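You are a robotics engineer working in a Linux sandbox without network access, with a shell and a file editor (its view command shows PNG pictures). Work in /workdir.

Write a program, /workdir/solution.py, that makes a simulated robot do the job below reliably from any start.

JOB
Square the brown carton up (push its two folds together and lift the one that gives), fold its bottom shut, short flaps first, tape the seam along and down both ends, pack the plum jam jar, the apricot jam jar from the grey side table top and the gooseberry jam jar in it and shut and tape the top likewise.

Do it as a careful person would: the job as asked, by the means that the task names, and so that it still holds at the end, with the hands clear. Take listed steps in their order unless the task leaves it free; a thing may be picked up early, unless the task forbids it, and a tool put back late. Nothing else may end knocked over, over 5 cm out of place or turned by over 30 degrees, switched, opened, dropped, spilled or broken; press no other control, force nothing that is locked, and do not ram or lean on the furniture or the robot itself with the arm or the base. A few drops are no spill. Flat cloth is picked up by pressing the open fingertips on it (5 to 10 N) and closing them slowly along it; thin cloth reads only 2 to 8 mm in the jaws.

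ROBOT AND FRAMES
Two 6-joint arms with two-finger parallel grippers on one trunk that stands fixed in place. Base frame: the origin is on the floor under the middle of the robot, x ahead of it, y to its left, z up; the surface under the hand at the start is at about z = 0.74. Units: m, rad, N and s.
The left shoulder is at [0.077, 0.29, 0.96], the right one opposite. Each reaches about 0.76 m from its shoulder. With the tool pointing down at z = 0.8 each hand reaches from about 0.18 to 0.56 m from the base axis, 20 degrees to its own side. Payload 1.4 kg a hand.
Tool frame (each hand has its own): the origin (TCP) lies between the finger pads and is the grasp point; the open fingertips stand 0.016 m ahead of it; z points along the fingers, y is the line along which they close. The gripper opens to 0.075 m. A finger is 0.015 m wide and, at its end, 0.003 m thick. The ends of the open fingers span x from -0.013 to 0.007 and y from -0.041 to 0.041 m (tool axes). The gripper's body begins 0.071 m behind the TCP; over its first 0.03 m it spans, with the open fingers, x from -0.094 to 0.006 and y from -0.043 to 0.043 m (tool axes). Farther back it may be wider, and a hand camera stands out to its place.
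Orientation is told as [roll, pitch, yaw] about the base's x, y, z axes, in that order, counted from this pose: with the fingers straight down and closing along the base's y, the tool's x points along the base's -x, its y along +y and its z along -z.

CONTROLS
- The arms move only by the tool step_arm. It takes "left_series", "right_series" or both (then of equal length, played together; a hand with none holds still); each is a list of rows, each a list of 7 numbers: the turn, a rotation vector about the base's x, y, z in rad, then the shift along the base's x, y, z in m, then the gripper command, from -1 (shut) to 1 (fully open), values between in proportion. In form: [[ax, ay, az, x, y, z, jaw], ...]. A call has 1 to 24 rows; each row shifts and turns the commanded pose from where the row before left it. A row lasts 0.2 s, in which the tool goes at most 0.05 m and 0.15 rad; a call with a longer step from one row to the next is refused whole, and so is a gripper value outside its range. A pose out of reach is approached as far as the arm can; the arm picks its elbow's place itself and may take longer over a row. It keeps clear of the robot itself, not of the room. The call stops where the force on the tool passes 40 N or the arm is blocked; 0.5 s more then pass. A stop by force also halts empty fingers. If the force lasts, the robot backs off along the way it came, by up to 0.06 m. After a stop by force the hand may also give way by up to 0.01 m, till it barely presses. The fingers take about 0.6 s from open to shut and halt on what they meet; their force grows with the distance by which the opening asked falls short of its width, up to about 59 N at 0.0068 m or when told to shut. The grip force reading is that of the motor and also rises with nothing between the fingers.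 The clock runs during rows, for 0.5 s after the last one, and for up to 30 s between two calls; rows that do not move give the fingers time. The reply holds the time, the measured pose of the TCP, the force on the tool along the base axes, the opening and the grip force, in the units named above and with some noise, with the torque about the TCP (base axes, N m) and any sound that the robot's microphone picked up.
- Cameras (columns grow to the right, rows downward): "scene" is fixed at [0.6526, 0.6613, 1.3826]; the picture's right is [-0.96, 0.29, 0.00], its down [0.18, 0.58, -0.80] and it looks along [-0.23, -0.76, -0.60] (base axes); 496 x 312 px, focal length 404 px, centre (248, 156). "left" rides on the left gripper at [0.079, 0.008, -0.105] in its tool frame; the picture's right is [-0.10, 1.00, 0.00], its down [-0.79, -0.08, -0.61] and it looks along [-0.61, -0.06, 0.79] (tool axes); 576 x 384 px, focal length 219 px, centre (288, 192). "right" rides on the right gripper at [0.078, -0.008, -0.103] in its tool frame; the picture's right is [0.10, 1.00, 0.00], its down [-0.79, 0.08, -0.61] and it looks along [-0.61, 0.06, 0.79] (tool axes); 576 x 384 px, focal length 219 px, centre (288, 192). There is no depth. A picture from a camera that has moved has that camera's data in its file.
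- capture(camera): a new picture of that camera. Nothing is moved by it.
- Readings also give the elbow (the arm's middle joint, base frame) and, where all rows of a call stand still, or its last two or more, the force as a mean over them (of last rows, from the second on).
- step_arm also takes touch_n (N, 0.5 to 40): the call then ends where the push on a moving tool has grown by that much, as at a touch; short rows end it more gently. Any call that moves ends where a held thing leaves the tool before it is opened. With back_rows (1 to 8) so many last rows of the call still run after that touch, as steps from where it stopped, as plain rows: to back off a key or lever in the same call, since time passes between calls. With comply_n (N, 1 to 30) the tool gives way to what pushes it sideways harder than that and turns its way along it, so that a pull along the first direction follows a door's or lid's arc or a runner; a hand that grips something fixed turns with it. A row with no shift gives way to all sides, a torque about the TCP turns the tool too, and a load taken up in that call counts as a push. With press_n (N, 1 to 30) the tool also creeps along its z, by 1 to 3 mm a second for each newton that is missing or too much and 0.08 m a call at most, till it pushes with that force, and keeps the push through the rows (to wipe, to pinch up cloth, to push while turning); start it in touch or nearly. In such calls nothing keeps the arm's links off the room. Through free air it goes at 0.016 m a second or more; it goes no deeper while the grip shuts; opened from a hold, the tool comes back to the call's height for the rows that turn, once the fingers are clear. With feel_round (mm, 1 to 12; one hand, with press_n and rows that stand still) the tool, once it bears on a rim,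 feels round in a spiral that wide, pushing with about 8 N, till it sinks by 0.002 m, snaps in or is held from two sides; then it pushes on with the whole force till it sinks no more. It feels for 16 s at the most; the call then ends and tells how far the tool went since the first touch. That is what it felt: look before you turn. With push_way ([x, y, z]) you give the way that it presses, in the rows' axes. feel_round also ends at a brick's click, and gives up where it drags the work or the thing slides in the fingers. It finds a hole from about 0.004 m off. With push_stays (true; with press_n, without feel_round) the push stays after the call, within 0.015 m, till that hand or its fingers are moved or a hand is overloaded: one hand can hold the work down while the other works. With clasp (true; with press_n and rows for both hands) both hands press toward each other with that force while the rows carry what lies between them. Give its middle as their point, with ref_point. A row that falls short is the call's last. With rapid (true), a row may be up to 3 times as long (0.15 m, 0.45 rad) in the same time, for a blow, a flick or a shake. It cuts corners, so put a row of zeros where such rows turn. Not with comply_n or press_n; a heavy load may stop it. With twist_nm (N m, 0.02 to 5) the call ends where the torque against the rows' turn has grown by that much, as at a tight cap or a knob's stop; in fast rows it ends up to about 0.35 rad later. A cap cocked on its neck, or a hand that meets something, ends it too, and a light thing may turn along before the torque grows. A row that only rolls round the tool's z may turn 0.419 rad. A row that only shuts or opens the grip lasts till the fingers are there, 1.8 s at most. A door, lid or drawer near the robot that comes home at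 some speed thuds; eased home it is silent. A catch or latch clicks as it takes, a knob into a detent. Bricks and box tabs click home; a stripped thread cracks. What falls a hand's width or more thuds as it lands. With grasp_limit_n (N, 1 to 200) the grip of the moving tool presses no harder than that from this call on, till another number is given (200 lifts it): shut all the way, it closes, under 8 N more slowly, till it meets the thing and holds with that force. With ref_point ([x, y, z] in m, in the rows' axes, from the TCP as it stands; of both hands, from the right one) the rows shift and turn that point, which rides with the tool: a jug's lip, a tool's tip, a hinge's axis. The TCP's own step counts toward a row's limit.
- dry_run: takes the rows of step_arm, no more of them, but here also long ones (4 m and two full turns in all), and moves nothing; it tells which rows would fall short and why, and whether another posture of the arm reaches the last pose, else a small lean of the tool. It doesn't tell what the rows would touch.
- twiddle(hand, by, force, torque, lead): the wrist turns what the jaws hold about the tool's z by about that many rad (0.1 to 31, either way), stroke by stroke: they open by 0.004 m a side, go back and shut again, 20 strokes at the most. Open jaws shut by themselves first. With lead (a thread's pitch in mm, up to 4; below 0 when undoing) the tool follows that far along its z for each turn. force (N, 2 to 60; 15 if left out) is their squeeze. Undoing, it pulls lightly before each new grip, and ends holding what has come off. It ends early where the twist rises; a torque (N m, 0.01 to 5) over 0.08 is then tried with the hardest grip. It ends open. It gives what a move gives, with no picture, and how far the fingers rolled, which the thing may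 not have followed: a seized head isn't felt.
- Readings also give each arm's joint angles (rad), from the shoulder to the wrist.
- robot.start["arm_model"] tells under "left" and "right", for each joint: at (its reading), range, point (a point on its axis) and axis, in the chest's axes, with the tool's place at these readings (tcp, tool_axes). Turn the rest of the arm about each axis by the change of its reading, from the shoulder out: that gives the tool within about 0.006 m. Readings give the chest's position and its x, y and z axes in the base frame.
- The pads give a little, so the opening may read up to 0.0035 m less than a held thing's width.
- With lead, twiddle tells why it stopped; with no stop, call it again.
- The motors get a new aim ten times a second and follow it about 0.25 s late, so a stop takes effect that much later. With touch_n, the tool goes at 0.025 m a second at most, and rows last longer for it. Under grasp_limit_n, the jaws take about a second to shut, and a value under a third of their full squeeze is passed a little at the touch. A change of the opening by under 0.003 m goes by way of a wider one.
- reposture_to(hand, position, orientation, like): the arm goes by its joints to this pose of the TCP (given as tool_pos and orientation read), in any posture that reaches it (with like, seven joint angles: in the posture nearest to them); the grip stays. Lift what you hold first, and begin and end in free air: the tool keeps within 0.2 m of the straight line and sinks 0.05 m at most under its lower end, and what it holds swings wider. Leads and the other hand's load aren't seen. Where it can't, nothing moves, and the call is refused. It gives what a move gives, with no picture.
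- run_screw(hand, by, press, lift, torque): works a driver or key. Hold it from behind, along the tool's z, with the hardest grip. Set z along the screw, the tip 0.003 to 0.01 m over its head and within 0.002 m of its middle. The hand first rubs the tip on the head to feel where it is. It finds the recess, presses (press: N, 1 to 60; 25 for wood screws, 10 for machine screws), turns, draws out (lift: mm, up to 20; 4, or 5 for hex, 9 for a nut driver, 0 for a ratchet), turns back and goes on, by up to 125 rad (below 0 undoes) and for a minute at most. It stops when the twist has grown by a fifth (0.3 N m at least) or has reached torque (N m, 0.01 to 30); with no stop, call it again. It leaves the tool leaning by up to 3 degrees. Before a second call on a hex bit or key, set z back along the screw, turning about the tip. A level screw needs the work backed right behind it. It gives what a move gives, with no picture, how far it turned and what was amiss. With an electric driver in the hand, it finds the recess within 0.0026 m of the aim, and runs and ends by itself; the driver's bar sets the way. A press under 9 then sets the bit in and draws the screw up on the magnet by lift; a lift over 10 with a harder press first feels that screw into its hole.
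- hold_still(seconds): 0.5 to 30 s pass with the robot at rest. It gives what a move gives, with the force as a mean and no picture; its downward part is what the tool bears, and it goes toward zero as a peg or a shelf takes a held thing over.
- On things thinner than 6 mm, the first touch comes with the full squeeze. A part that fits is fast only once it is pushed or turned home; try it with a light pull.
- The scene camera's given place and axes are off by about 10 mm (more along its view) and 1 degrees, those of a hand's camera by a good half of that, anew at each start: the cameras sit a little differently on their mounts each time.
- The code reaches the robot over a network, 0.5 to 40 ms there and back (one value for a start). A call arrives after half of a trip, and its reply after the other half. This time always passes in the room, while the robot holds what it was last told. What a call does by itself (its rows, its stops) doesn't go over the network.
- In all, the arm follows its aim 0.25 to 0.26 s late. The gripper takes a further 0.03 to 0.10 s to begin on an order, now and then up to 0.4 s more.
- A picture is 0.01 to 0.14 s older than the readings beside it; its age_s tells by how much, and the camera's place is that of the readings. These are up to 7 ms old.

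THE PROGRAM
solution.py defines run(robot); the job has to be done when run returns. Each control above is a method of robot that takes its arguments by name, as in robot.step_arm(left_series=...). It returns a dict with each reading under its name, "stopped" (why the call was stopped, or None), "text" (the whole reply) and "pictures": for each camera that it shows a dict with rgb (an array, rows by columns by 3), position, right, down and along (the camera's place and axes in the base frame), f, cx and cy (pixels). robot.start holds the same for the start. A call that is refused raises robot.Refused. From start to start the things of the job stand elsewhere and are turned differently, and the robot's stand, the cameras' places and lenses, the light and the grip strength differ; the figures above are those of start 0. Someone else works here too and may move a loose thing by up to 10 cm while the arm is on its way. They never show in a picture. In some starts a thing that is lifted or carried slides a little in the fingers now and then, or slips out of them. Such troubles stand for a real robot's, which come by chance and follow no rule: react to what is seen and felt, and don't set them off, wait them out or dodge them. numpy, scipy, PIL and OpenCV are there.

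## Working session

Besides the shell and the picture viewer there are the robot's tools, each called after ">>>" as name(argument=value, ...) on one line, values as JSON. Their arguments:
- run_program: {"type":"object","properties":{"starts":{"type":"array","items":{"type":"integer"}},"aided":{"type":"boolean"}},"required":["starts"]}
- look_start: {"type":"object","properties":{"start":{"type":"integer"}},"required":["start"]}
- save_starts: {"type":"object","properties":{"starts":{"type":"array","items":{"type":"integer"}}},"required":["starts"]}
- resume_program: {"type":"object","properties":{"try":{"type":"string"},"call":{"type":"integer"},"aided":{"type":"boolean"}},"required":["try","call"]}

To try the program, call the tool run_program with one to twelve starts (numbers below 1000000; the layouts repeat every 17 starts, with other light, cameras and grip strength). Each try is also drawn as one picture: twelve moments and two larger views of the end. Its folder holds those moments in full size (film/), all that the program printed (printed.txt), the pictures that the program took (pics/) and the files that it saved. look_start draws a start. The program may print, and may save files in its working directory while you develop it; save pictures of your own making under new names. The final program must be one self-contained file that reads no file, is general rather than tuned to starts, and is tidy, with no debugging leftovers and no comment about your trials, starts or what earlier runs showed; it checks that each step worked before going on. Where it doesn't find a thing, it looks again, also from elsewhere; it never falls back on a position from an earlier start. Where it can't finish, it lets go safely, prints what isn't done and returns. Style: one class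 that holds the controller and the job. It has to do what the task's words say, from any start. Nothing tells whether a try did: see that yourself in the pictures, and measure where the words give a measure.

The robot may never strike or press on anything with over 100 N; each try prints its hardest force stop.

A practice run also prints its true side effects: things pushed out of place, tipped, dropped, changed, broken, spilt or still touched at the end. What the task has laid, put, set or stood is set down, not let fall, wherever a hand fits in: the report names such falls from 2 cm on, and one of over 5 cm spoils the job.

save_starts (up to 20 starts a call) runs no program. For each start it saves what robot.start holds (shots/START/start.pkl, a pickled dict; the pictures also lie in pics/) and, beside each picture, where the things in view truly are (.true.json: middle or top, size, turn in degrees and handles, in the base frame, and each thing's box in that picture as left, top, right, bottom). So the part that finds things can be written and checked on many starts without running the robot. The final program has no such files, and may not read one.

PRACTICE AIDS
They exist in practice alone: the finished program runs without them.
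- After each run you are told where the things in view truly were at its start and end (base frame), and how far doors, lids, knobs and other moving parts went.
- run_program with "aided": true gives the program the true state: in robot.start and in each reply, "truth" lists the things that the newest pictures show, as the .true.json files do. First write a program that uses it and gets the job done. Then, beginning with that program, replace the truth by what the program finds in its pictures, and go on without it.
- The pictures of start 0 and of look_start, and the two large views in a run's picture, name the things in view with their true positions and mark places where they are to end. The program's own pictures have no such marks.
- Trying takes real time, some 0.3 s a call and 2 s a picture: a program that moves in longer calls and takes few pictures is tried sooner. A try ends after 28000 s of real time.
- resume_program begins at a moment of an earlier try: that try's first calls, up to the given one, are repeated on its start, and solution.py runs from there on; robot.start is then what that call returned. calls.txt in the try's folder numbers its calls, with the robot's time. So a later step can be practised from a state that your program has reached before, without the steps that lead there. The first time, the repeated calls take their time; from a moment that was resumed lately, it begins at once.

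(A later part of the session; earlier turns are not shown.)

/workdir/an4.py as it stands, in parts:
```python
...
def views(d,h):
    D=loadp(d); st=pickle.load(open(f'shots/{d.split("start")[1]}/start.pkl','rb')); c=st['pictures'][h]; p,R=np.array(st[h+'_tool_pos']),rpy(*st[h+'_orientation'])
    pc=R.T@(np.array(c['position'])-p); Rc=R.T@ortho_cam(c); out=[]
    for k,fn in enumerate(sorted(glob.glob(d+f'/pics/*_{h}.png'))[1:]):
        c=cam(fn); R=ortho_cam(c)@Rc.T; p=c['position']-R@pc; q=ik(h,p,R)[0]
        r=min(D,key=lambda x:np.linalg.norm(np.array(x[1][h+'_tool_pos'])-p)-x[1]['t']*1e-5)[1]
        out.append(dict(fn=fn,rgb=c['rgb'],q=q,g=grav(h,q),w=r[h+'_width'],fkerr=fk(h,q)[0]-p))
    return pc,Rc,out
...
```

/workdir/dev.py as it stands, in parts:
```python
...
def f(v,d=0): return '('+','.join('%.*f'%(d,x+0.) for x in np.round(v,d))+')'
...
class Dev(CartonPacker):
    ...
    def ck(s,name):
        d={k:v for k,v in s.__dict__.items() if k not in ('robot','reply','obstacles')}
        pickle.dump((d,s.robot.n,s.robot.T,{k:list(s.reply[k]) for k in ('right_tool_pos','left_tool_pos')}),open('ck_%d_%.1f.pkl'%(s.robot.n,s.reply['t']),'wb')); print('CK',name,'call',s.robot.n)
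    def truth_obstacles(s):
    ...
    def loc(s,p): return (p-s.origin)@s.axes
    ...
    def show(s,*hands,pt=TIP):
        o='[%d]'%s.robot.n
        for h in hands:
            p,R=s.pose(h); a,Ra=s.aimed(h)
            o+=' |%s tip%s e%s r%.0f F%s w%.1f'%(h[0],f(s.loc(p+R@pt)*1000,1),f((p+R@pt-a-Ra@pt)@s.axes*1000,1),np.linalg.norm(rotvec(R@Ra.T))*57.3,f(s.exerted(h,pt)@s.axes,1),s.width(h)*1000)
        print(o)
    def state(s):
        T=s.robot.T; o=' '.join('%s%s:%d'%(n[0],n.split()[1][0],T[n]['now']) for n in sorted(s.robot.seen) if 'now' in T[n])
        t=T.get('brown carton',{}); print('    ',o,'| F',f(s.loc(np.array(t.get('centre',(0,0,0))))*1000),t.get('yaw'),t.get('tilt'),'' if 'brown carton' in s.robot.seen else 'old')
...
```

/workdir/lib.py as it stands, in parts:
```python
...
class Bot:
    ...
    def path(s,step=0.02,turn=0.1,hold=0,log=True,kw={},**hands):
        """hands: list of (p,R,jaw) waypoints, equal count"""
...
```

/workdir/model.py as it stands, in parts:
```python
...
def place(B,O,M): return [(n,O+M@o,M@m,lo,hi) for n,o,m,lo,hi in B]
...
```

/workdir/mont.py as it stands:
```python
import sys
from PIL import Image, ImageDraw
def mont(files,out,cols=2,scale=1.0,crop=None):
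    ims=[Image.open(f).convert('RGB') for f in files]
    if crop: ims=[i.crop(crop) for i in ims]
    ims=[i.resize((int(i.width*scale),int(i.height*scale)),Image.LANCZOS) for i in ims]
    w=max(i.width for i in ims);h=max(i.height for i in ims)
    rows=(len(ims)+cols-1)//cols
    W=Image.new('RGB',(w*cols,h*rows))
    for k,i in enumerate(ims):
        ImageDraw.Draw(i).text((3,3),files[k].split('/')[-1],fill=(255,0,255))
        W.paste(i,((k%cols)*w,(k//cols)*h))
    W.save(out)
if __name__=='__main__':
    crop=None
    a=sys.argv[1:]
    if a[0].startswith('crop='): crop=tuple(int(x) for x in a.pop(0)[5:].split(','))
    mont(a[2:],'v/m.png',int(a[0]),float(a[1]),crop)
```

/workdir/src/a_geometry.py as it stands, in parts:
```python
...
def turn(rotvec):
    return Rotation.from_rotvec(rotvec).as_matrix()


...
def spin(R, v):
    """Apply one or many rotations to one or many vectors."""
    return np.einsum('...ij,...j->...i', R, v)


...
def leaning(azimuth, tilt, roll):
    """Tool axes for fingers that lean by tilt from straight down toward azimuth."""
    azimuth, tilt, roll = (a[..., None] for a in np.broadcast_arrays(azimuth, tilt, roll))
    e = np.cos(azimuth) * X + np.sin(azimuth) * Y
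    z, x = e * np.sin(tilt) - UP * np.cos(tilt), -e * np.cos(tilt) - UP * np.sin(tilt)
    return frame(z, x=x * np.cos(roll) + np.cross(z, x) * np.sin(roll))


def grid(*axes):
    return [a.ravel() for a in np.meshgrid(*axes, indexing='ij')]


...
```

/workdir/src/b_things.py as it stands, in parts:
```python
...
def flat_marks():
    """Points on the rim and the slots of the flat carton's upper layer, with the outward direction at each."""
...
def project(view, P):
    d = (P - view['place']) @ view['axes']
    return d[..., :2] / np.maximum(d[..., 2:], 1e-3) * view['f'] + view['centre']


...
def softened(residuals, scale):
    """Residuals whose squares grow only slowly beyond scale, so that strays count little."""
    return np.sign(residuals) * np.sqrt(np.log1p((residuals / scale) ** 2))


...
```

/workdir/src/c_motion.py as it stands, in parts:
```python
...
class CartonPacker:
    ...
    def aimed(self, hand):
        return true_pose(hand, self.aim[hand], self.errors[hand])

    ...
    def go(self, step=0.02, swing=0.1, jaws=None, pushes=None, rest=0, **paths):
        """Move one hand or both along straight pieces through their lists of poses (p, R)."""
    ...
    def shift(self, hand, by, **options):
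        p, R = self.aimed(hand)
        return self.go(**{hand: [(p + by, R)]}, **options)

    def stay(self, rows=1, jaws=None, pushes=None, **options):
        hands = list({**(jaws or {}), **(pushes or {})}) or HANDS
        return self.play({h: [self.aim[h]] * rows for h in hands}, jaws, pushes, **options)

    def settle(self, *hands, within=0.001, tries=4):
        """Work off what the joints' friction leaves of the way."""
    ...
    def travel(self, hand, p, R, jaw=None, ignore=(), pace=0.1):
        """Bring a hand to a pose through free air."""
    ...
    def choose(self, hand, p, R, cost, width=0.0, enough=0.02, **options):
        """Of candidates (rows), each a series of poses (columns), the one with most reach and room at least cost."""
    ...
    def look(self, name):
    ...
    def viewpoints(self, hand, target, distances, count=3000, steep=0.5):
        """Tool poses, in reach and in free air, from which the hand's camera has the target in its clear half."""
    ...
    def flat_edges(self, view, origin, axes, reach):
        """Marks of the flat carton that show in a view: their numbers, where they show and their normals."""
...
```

View /workdir/v/m.png

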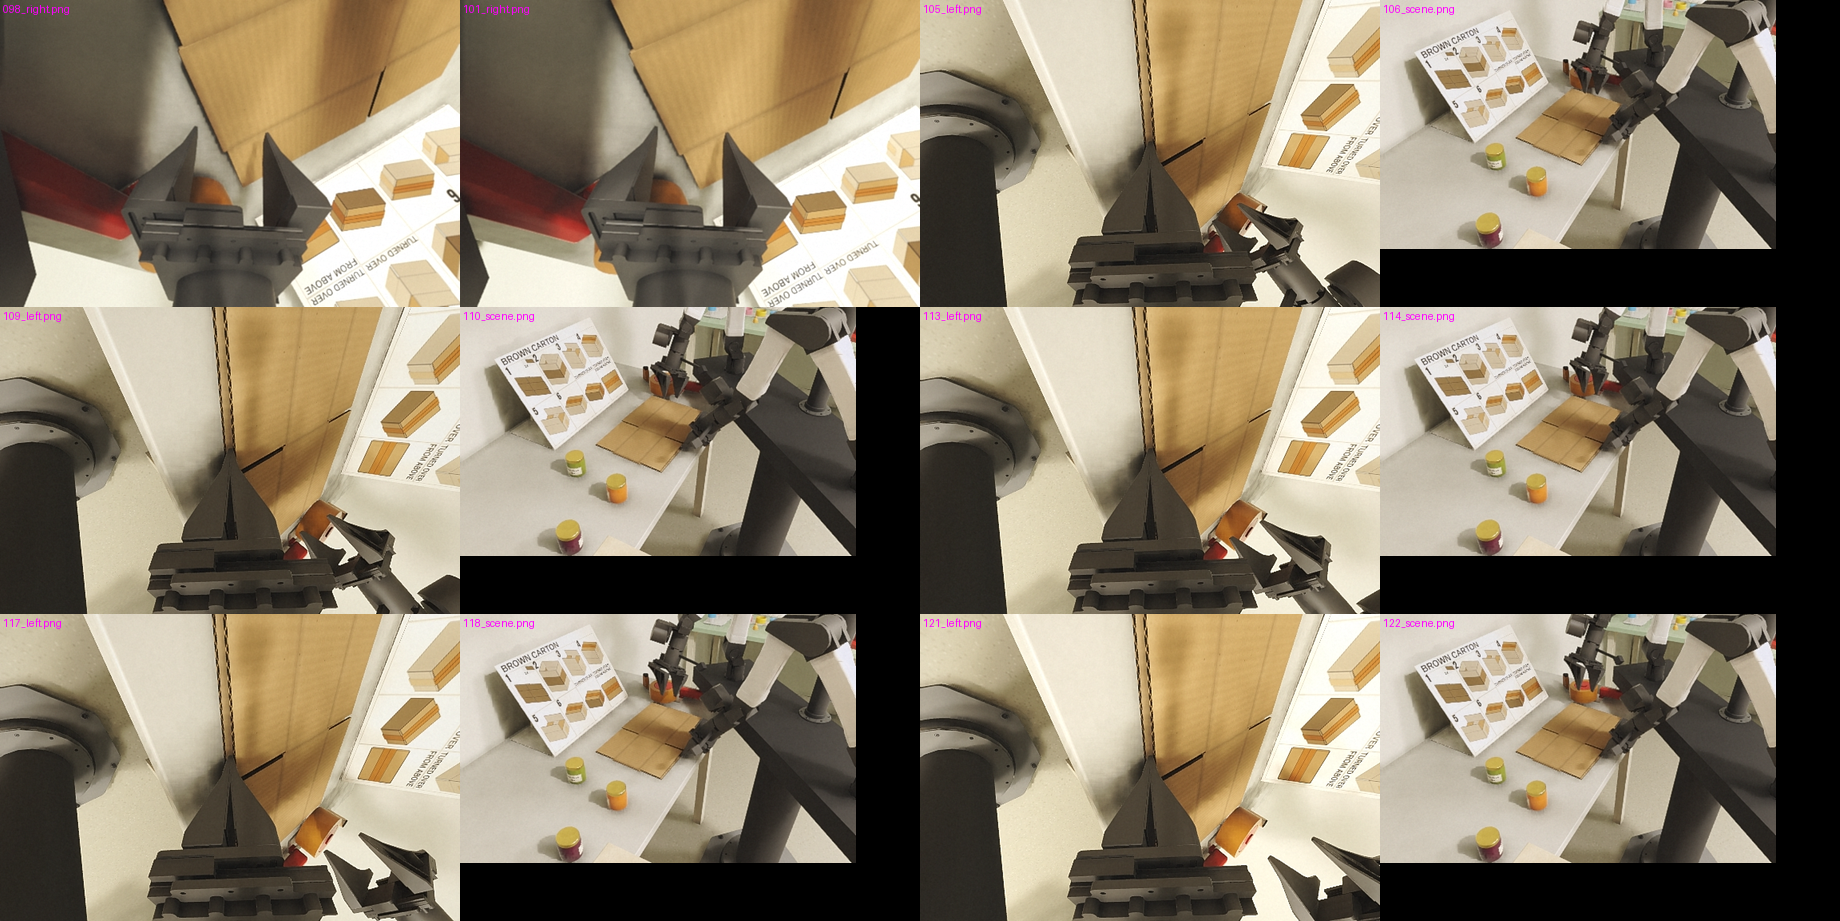

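```bash
cd /workdir && cat >> src/c_motion.py <<'E'

    def refit_flat(self, views, reaches=(20, 10, 5, 3, 2)):
        """Fit the flat carton's place to new views. Returns how many marks agree."""
        points = flat_marks()[0]

        def placed(x):
            return self.origin + np.r_[x[:2], 0], turn(x[2] * UP) @ self.axes

        def misses(x, marks):
            origin, axes = placed(x)
            return np.concatenate([np.sum((project(v, origin + points[i] @ axes.T) - at) * n, 1)
                                   for v, (i, at, n) in zip(views, marks)])

        x = np.zeros(3)
        for reach in reaches:
            marks = [self.flat_edges(v, *placed(x), reach) for v in views]
            x = least_squares(lambda x: np.r_[softened(misses(x, marks), max(0.7, reach / 5)), x / (0.03, 0.03, 0.2)],
                              x, x_scale=(1, 1, 6)).x
        agreeing = np.sum(np.abs(misses(x, marks)) < 1.5)
        self.origin, self.axes = placed(x)
        return agreeing

    def look_at(self, hand, target, distances=(0.2, 0.3), steep=0.6):
        """A view of a target from the handiest place."""
        p, R, q = self.viewpoints(hand, target, distances, steep=steep)
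        i = np.linalg.norm(q - self.aim[hand], axis=1).argmin()
        self.travel(hand, p[i], R[i])
        return self.look(hand)

    def drag_flat(self, by, angle, hand='right'):
        """Slide and turn the flat carton under two open fingertips."""
        middle = self.origin + self.axes @ vec(-0.07, 0, 0.013)
        R = leaning(*grid([0.0], [0.0], np.arange(-3.1, 3.1, 0.1)))
        turns = np.array([np.eye(3)] * 2 + [turn(angle * UP)])
        series = turns @ R[:, None]
        p = middle + np.array([0.035 * UP, 0 * UP, by]) - series @ TIP
        i = self.choose(hand, p, series, 0.3 * np.abs(R[:, :, 1] @ self.axes[:, 1]), width=0.075, tips=False)
        self.travel(hand, p[i, 0], series[i, 0], jaw=1.0)
        self.go(**{hand: [(p[i, 1], series[i, 1])]}, step=0.006)
        self.stay(3, pushes={hand: -5 * UP})
        self.go(**{hand: [(p[i, 2], series[i, 2])]}, step=0.006, swing=0.04, rest=1)
        self.shift(hand, 0.04 * UP, step=0.012, pushes={hand: np.zeros(3)})
        self.origin = middle + by + turn(angle * UP) @ (self.origin - middle)
        self.axes = turn(angle * UP) @ self.axes
E
cat > solution.py <<'E'
import sys; sys.path.insert(0,'/workdir')
from dev import *
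def run(robot):
    s=Dev(robot); u,v=s.axes[:,0],s.axes[:,1]
    s.drag_flat(0.05*u+0.04*v,0.0); o=s.origin
    print(s.refit_flat([s.look_at('right',s.at(-0.07,0,0))]),f(s.loc(o)*1000,1)); s.state(); s.truth_obstacles()
    u,v=s.axes[:,0],s.axes[:,1]; av=np.arctan2(v[1],v[0]); h='right'
    au=np.arctan2(u[1],u[0])
    az,ti,ro,vv=grid(au+np.arange(-0.6,0.6,0.1),np.arange(0.3,1.0,0.05),[-1.571,1.571],np.arange(-0.1,0.1,0.02)); R=leaning(az,ti,ro)
    w=0.06; tip=TIP+np.outer(-np.sign(R[:,2,1]),Y)*(w/2+0.0015)
    lead=0.01*np.abs(R[:,:,0]@u)
    E=s.at(-0.24,0,0.005)+vv[:,None]*v-u*lead[:,None]
    P=np.stack([E-0.008*u+0.03*UP,E-0.008*u,E+0.005*u],1)-spin(R,tip)[:,None]
    i=s.choose(h,P,R[:,None],np.abs(az-au)*0.5+2*np.abs(ti-0.9)+2*np.abs(vv+0.03),width=w,tips=False,ignore=['carton'],enough=0.015); print(f([az[i]-au,ti[i],ro[i],vv[i]],2))
    tip=tip[i]; Rr=R[i]; Pr=P[i]
    s.travel(h,Pr[0],Rr,jaw=w/0.0375-1); h='left'
    az,ti,ro=grid(av+np.arange(-0.5,0.5,0.05),np.arange(0.5,1.2,0.05),[-1.571,1.571]); R=leaning(az,ti,ro)
    lead=0.01*np.abs(R[:,:,0]@v)
    E=s.at(-0.02,-0.114,0.0115)-v*lead[:,None]
    P=np.stack([E-0.008*v+0.03*UP,E-0.008*v,E+0.01*v],1)-(R@TIP)[:,None]
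    i=s.choose(h,P,R[:,None],np.abs(az-av)*1.0+np.abs(ti-0.9),tips=False,ignore=['carton'],enough=0.003); print(f([az[i]-av,ti[i],ro[i]],2))
    s.travel(h,P[i,0],R[i],jaw=-1); s.go(left=[(P[i,1],R[i])],step=0.008); s.settle(h,within=0.0007); s.show(h)
    s.shift(h,0.010*v,step=0.002); s.show(h)
    s.shift(h,0.003*v-0.007*UP,step=0.0015); s.stay(3,pushes={h:-5*UP}); s.show(h); s.look(h); s.state()
    h='right'; s.go(right=[(Pr[1],Rr)],step=0.008); s.settle(h,within=0.0007); s.show(h,pt=tip)
    s.shift(h,0.014*u,step=0.002); s.show(h,pt=tip); s.look(h); s.state(); s.ck('hooked')
    p0=s.aimed(h)[0]
    for a in (6,12,20,30,45):
        an=np.radians(a); s.go(right=[(p0+0.14*((1-np.cos(an))*u+(np.sin(an)-0.035)*UP),Rr)],step=0.004); s.show(h,pt=tip); s.look('left'); s.look('scene'); s.state()
E
```

```text
(no output)
```

>>> resume_program(try="015_start0", call=55, aided=true)

```text
start 0: the program ran to its end; ended at 149 s after 45 calls; force stops 0; side effects: jam carton right is still touched; jam carton front bottom is still touched; picture: runs/019_start0/film.png
truly, at the start (base frame, m): brown carton middle [0.425, -0.12, 0.742], turned -135.0 degrees; plum jam jar middle [0.693, 0.174, 0.771], turned -81.0 degrees; brown carton inside top [0.395, -0.09, 0.813], turned -135.0 degrees; apricot jam jar middle [0.568, 0.063, 0.771], turned 64.0 degrees; gooseberry jam jar middle [0.657, -0.061, 0.771], turned 150.0 degrees; brown carton back bottom flap middle [0.267, -0.159, 0.751], turned to 0.0 degrees (shut 90.0, open 0.0); brown carton back wall middle [0.326, -0.218, 0.751], turned to 178.0 degrees (shut 90.0, open 0.0); brown carton front bottom flap middle [0.366, -0.06, 0.742], turned to 0.0 degrees (shut 90.0, open 0.0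); brown carton left bottom flap middle [0.39, -0.042, 0.748], turned to 0.0 degrees (shut 90.0, open 0.0); brown carton left wall middle [0.446, -0.099, 0.748], turned to 2.0 degrees (shut 90.0, open 0.0); brown carton back top flap middle [0.385, -0.278, 0.751], turned to 0.0 degrees (shut 90.0, open 0.0); brown carton front top flap middle [0.484, -0.179, 0.742], turned to 0.0 degrees (shut 90.0, open 0.0); brown carton left top flap middle [0.503, -0.155, 0.748], turned to 0.0 degrees (shut 90.0, open 0.0); red tape gun middle [0.247, -0.416, 0.769], turned -40.0 degrees; carton leaflet middle [0.632, -0.392, 0.873], turned -135.0 degrees
truly, at the end (base frame, m): brown carton middle [0.477, -0.088, 0.804], turned -127.0 degrees; plum jam jar middle [0.693, 0.174, 0.771], turned -81.0 degrees; brown carton inside top [0.419, -0.044, 0.843], turned -127.0 degrees; apricot jam jar middle [0.568, 0.063, 0.771], turned 64.0 degrees; gooseberry jam jar middle [0.657, -0.061, 0.771], turned 150.0 degrees; brown carton front bottom flap middle [0.42, -0.045, 0.76], turned to 0.0 degrees (shut 90.0, open 0.0); brown carton right top flap middle [0.425, -0.262, 0.853], turned to -0.0 degrees (shut 90.0, open 0.0); brown carton left bottom flap middle [0.437, -0.019, 0.772], turned to 0.4 degrees (shut 90.0, open 0.0); brown carton right wall middle [0.371, -0.221, 0.811], turned to 6.8 degrees (shut 90.0, open 0.0); brown carton back top flap middle [0.442, -0.236, 0.865], turned to 0.0 degrees (shut 90.0, open 0.0); brown carton back wall middle [0.385, -0.193, 0.821], turned to 173.2 degrees (shut 90.0, open 0.0); brown carton back bottom flap middle [0.328, -0.149, 0.777], turned to 0.0 degrees (shut 90.0, open 0.0); brown carton left wall middle [0.491, -0.06, 0.814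], turned to 6.8 degrees (shut 90.0, open 0.0); brown carton right bottom flap middle [0.317, -0.18, 0.769], turned to -0.0 degrees (shut 90.0, open 0.0); red tape gun middle [0.247, -0.416, 0.769], turned -40.0 degrees; brown carton front top flap middle [0.534, -0.131, 0.848], turned to 0.1 degrees (shut 90.0, open 0.0)
truly, parts that move: brown carton back bottom flap turns from 90 (shut) to 0 (open) degrees: 0 at the start, 0 to 0 on the way, 0 at the end; brown carton back wall turns from 90 (shut) to 0 (open) degrees: 178 at the start, 173.2 to 178 on the way, 173.2 at the end; brown carton front bottom flap turns from 90 (shut) to 0 (open) degrees: 0 at the start, 0 to 0 on the way, 0 at the end; brown carton left bottom flap turns from 90 (shut) to 0 (open) degrees: 0 at the start, 0 to 0.4 on the way, 0.4 at the end; brown carton left wall turns from 90 (shut) to 0 (open) degrees: 2 at the start, 2 to 6.8 on the way, 6.8 at the end; brown carton back top flap turns from 90 (shut) to 0 (open) degrees: 0 at the start, 0 to 0 on the way, 0 at the end; brown carton front top flap turns from 90 (shut) to 0 (open) degrees: 0 at the start, 0 to 0.1 on the way, 0.1 at the end; brown carton left top flap turns from 90 (shut) to 0 (open) degrees: 0 at the start, 0 to 0 on the way, 0 at the end
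106 (13.1,13.2,0.0)
     bb:0 bt:0 bw:178 fb:0 ft:0 lb:0 lt:0 lw:2 | F (-6,7,2) -135.0 0 
(0.10,0.55,1.57,0.04)
(0.00,0.90,-1.57)
[68] |l tip(-19.3,-122.0,11.7) e(0.7,0.1,0.2) r0 F(-0.1,0.3,-0.3) w0.0
[69] |l tip(-19.2,-111.4,10.1) e(0.8,0.8,-1.3) r1 F(0.2,-1.5,0.9) w0.0
[71] |l tip(-21.0,-108.0,4.4) e(-1.0,1.2,0.1) r0 F(0.4,-2.5,-3.2) w0.0
     bb:0 bt:0 bw:178 fb:0 ft:0 lb:0 lt:0 lw:2 rb:0 | F (-6,12,2) -136.0 0 
[77] |r tip(-249.1,40.7,4.9) e(-0.1,0.7,-0.1) r0 F(-0.7,0.1,1.3) w60.0
[78] |r tip(-241.2,41.2,3.9) e(-6.1,1.3,-1.1) r1 F(1.6,-0.4,-1.2) w60.1
     bb:0 bt:0 bw:178 fb:0 ft:0 lb:0 lw:2 rb:0 rt:0 rw:2 | F (-6,12,2) -136.0 0 
CK hooked call 80
[81] |r tip(-240.8,41.2,11.8) e(-6.5,1.3,-2.9) r2 F(1.7,-0.3,-0.1) w60.1
     bb:0 bt:0 bw:175 fb:0 ft:0 lb:0 lw:4 rb:0 rt:0 rw:4 | F (-6,12,3) -136.0 1 
[85] |r tip(-240.4,39.8,25.6) e(-8.4,-0.1,-3.6) r2 F(1.9,-0.2,0.3) w60.2
     bb:0 bt:0 bw:174 fb:0 ft:0 lb:0 lw:5 rb:0 rt:0 rw:5 | F (-6,12,12) -136.0 5 
[89] |r tip(-238.0,38.9,41.9) e(-11.4,-1.0,-6.1) r3 F(2.5,-0.2,1.2) w60.2
     bb:0 bt:0 bw:173 fb:0 ft:0 lb:0 lw:6 rb:0 rt:0 rw:6 | F (-5,11,22) -135.0 10 
[93] |r tip(-230.7,39.9,62.4) e(-14.4,0.0,-7.7) r4 F(2.8,-0.6,1.9) w60.2
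     bb:0 bt:0 bw:173 fb:0 ft:0 lb:0 lw:6 rb:0 rt:0 rw:6 | F (2,7,39) -133.0 18 
[97] |r tip(-211.1,46.1,92.3) e(-17.0,6.2,-6.8) r4 F(4.5,-1.5,-0.9) w60.2
     bb:0 bt:0 bw:173 fb:0 ft:0 lb:0 lw:6 rb:0 rt:0 rw:6 | F (18,-5,64) -127.0 32
```

```bash
cd /workdir; python3 mont.py 4 0.8 $(ls runs/019_start0/pics/*.png | tail -12)
```

```text
(no output)
```

View /workdir/v/m.png

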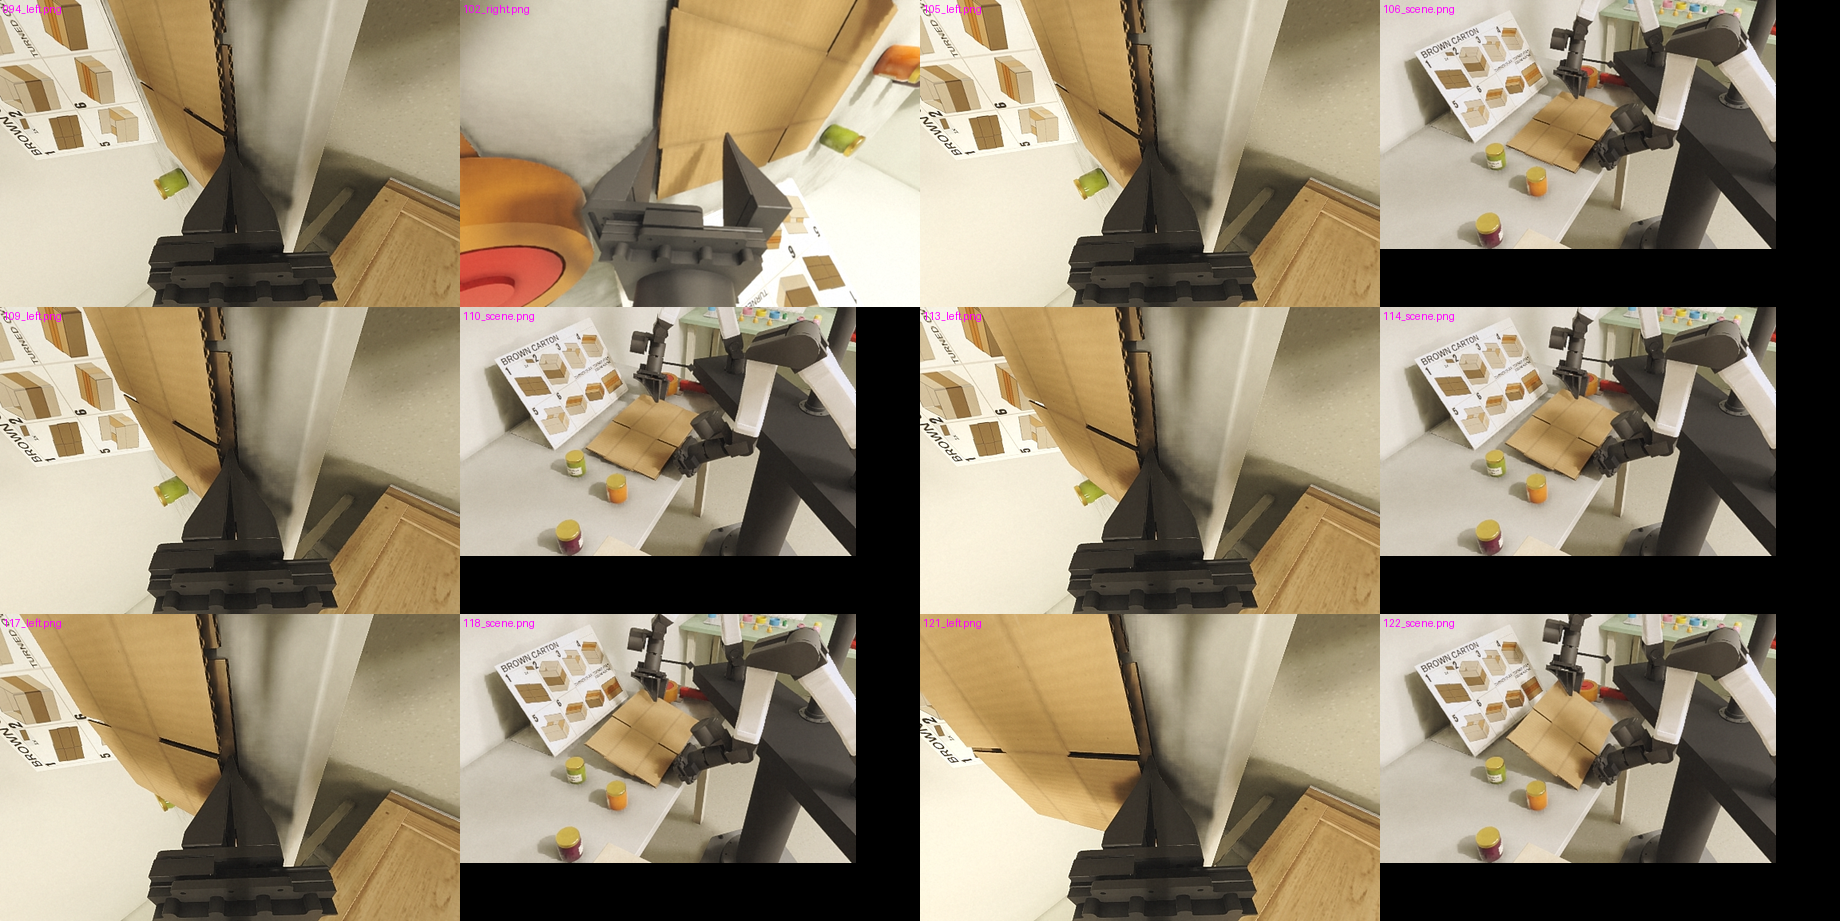

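```bash
cd /workdir; ls; wc -l src/*.py dev.py solution.py; cat src/a_geometry.py
```

```text
__pycache__
an1.py
an2.py
an3.py
an4.py
an5.py
body.py
dev.py
lay.py
lib.py
model.py
mont.py
pics
rd.py
runs
shots
solution.py
src
start0
t1.py
tips.py
v
viz.py
  181 src/a_geometry.py
  125 src/b_things.py
  389 src/c_motion.py
   68 dev.py
   29 solution.py
  792 total
import cv2
import numpy as np
from scipy.ndimage import map_coordinates
from scipy.optimize import least_squares
from scipy.spatial.transform import Rotation

TABLE = 0.74
X, Y, UP = np.eye(3)
HANDS = ('left', 'right')
SIDE = {'left': -1.0, 'right': 1.0}
OTHER = {'left': 'right', 'right': 'left'}


def vec(*values):
    return np.array(values, float)


def unit(v):
    v = np.asarray(v, float)
    return v / (np.linalg.norm(v, axis=-1, keepdims=True) + 1e-12)


def turn(rotvec):
    return Rotation.from_rotvec(rotvec).as_matrix()


def rotvec(R):
    return Rotation.from_matrix(R).as_rotvec()


def heading(angle):
    return vec(np.cos(angle), np.sin(angle), 0)


def spin(R, v):
    """Apply one or many rotations to one or many vectors."""
    return np.einsum('...ij,...j->...i', R, v)


def frame(z, x=None, y=None):
    """Axes with the given z and with x or y as near as can be to the given one."""
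    z = unit(z)
    if x is None:
        x = np.cross(y, z)
    x = unit(x - z * np.sum(x * z, -1, keepdims=True))
    return np.stack([x, np.cross(z, x), z], -1)


def leaning(azimuth, tilt, roll):
    """Tool axes for fingers that lean by tilt from straight down toward azimuth."""
    azimuth, tilt, roll = (a[..., None] for a in np.broadcast_arrays(azimuth, tilt, roll))
    e = np.cos(azimuth) * X + np.sin(azimuth) * Y
    z, x = e * np.sin(tilt) - UP * np.cos(tilt), -e * np.cos(tilt) - UP * np.sin(tilt)
    return frame(z, x=x * np.cos(roll) + np.cross(z, x) * np.sin(roll))


def grid(*axes):
    return [a.ravel() for a in np.meshgrid(*axes, indexing='ij')]


# ---------------------------------------------------------------- the arms

UPPER, FORE, BEND, KNUCKLE = 0.264, 0.25224, 0.24017, 0.0739
WRIST_TO_TCP = vec(0.044, 0, 0.1663)
LIMITS = np.array([[-2.583, 3.019], [-1.536, 2.059], [0.035, 3.054],
                   [-1.536, 1.536], [0.035, 3.107], [-2.059, 2.059]])
STIFFNESS = vec(80, 80, 80, 10, 10, 10)
FRICTION = vec(0.003, 0.006, 0.004, 0.005, 0.004, 0.004)
TIP = vec(-0.003, 0, 0.016)


def shoulder(hand):
    return vec(0.06, -0.3 * SIDE[hand], 0.96)


def chain(hand, q):
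    """TCP, tool axes, a point on each joint's axis and the axes, for any number of postures."""
    side = SIDE[hand]
    a = [q[..., i, None] for i in range(6)]
    out = np.cos(side * a[0]) * X + np.sin(side * a[0]) * Y
    across = np.cos(side * a[0]) * Y - np.sin(side * a[0]) * X
    fore, pitch = a[1] + a[2] - BEND, a[1] + a[2] + a[3] - np.pi / 2
    ahead = np.cos(pitch) * out - np.sin(pitch) * UP
    under = -np.sin(pitch) * out - np.cos(pitch) * UP
    root = shoulder(hand) + 0.02 * out
    elbow = root + UPPER * (np.sin(a[1]) * out + np.cos(a[1]) * UP)
    knuckle = elbow + FORE * (np.sin(fore) * out + np.cos(fore) * UP)
    wrist = knuckle + KNUCKLE * ahead
    z = np.sin(a[4]) * ahead + side * np.cos(a[4]) * across
    beside = np.sin(a[4]) * across - side * np.cos(a[4]) * ahead
    c, s = np.cos(side * a[5]), np.sin(side * a[5])
    R = np.stack([c * under + s * beside, c * beside - s * under, z], -1)
    points = np.stack([root - 0.02 * out, root, elbow, knuckle, wrist, wrist], -2)
    axes = np.stack([side * UP + 0 * out, across, across, across, side * under, side * z], -2)
    return wrist + R @ WRIST_TO_TCP, R, points, axes


def solve_arm(hand, p, R):
    """Joint angles for any number of tool poses; an elbow bent too little marks one out of reach."""
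    side = SIDE[hand]
    w = p - R @ WRIST_TO_TCP - shoulder(hand)
    yaw = np.arctan2(w[..., 1], w[..., 0])
    c, s = np.cos(yaw)[..., None], np.sin(yaw)[..., None]
    out, across = c * X + s * Y, c * Y - s * X
    x, z = R[..., 0], R[..., 2]
    pitch = np.arctan2(-z[..., 2] + 0 * yaw, np.sum(z * out, -1))
    under = -np.sin(pitch)[..., None] * out - np.cos(pitch)[..., None] * UP
    roll = np.arctan2(np.sum(np.cross(under, x) * z, -1), np.sum(under * x, -1))
    r = np.hypot(w[..., 0], w[..., 1]) - 0.02 - KNUCKLE * np.cos(pitch)
    height = w[..., 2] + KNUCKLE * np.sin(pitch)
    bend = np.arccos(np.clip((r * r + height ** 2 - UPPER ** 2 - FORE ** 2) / (2 * UPPER * FORE), -1, 1))
    lean = np.arctan2(r, height) - np.arctan2(FORE * np.sin(bend), UPPER + FORE * np.cos(bend))
    swing = np.arccos(np.clip(side * np.sum(z * across, -1), -1, 1))
    return np.stack([side * yaw, lean, bend + BEND, pitch + np.pi / 2 - lean - bend - BEND, swing, side * roll], -1)


def joint_margin(q):
    """How far (rad) a posture is from the joints' ends and from a stretched elbow."""
    return np.minimum(np.minimum(q - LIMITS[:, 0], LIMITS[:, 1] - q).min(-1), q[..., 2] - BEND - 0.35)


def joint_torque(hand, q, force, point):
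    """Torques with which the joints exert a force at a point given in tool axes."""
    p, R, points, axes = chain(hand, q)
    lever = (p + spin(R, point))[..., None, :] - points
    return np.sum(np.cross(axes, lever) * np.asarray(force)[..., None, :], -1)


def weight_torque(hand, q):
    """Torques with which the joints bear the arm's own weight."""
    p, R, points, axes = chain(hand, q)
    middles = [(points[..., i, :] + points[..., i + 1, :]) / 2 for i in (1, 2, 3, 4)] + [p + R @ vec(-0.035, 0, -0.1)]
    torque = np.zeros(q.shape)
    for i, (mass, middle) in enumerate(zip((1.2, 0.9, 0.45, 0.4, 0.6), middles)):
        lever = middle[..., None, :] - points[..., :i + 2, :]
        torque[..., :i + 2] += 9.81 * mass * np.cross(axes[..., :i + 2, :], lever)[..., 2]
    return torque


# An arm's errors: joint zeros, camera shift and turn, give under weight, base shift and turn, focal length.
ERROR_MEAN = np.r_[np.zeros(12), 0.001, 0.0015, 0.009, 0.0, np.zeros(7)]
ERROR_SPREAD = np.r_[[0.04] * 6, [0.007] * 3, [0.01] * 3, 0.001, 0.002, 0.006, 0.015, [0.005] * 3, [0.01] * 3, 0.01]


def true_pose(hand, q, errors):
    """Where the tool truly is when the joints read q."""
    p, R = chain(hand, q + errors[:6] - np.r_[0, errors[12:16], 0] * weight_torque(hand, q))[:2]
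    base = turn(errors[19:22])
    return shoulder(hand) + errors[16:19] + (p - shoulder(hand)) @ base.T, base @ R


def readings_for(hand, p, R, errors):
    """What the joints read when the tool truly is at p, R."""
    base = turn(errors[19:22])
    q = solve_arm(hand, shoulder(hand) + (p - shoulder(hand) - errors[16:19]) @ base, base.T @ R) - errors[:6]
    return q + np.r_[0, errors[12:16], 0] * weight_torque(hand, q)


def hand_balls(hand, width):
    """Balls (x, y, z, radius in tool axes) that fill the hand, all but its fingertips."""
    balls = []
    for s in (-1, 1):
        for x, z, r in ((-0.001, -0.02, 0.005), (-0.018, -0.02, 0.005), (-0.002, -0.04, 0.007), (-0.004, -0.06, 0.01),
                        (-0.033, -0.048, 0.009), (-0.058, -0.064, 0.009), (-0.082, -0.07, 0.009)):
            balls.append((x, s * (width / 2 + r), z, r))
        for x in (-0.005, -0.044, -0.083):
            balls.append((x, s * max(0.034, width / 2 + 0.012), -0.086, 0.013))
    balls += [(x, 0, -0.086, 0.014) for x in (-0.005, -0.083)]
    balls += [(-0.044, 0, z, 0.032) for z in (-0.105, -0.135, -0.166)]
    balls += [(0.079, -0.008 * SIDE[hand], -0.104, 0.02), (0.045, 0, -0.12, 0.01), (0.01, 0, -0.125, 0.01)]
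    return np.array(balls)


def box_distance(P, low, high):
    d = np.maximum(low - P, P - high)
    return np.linalg.norm(np.maximum(d, 0), axis=-1) + np.minimum(d.max(-1), 0)


def post_distance(P, middle, radius, top):
    d = np.stack([np.linalg.norm(P[..., :2] - middle[:2], axis=-1) - radius, P[..., 2] - top], -1)
    return np.linalg.norm(np.maximum(d, 0), axis=-1) + np.minimum(d.max(-1), 0)
```

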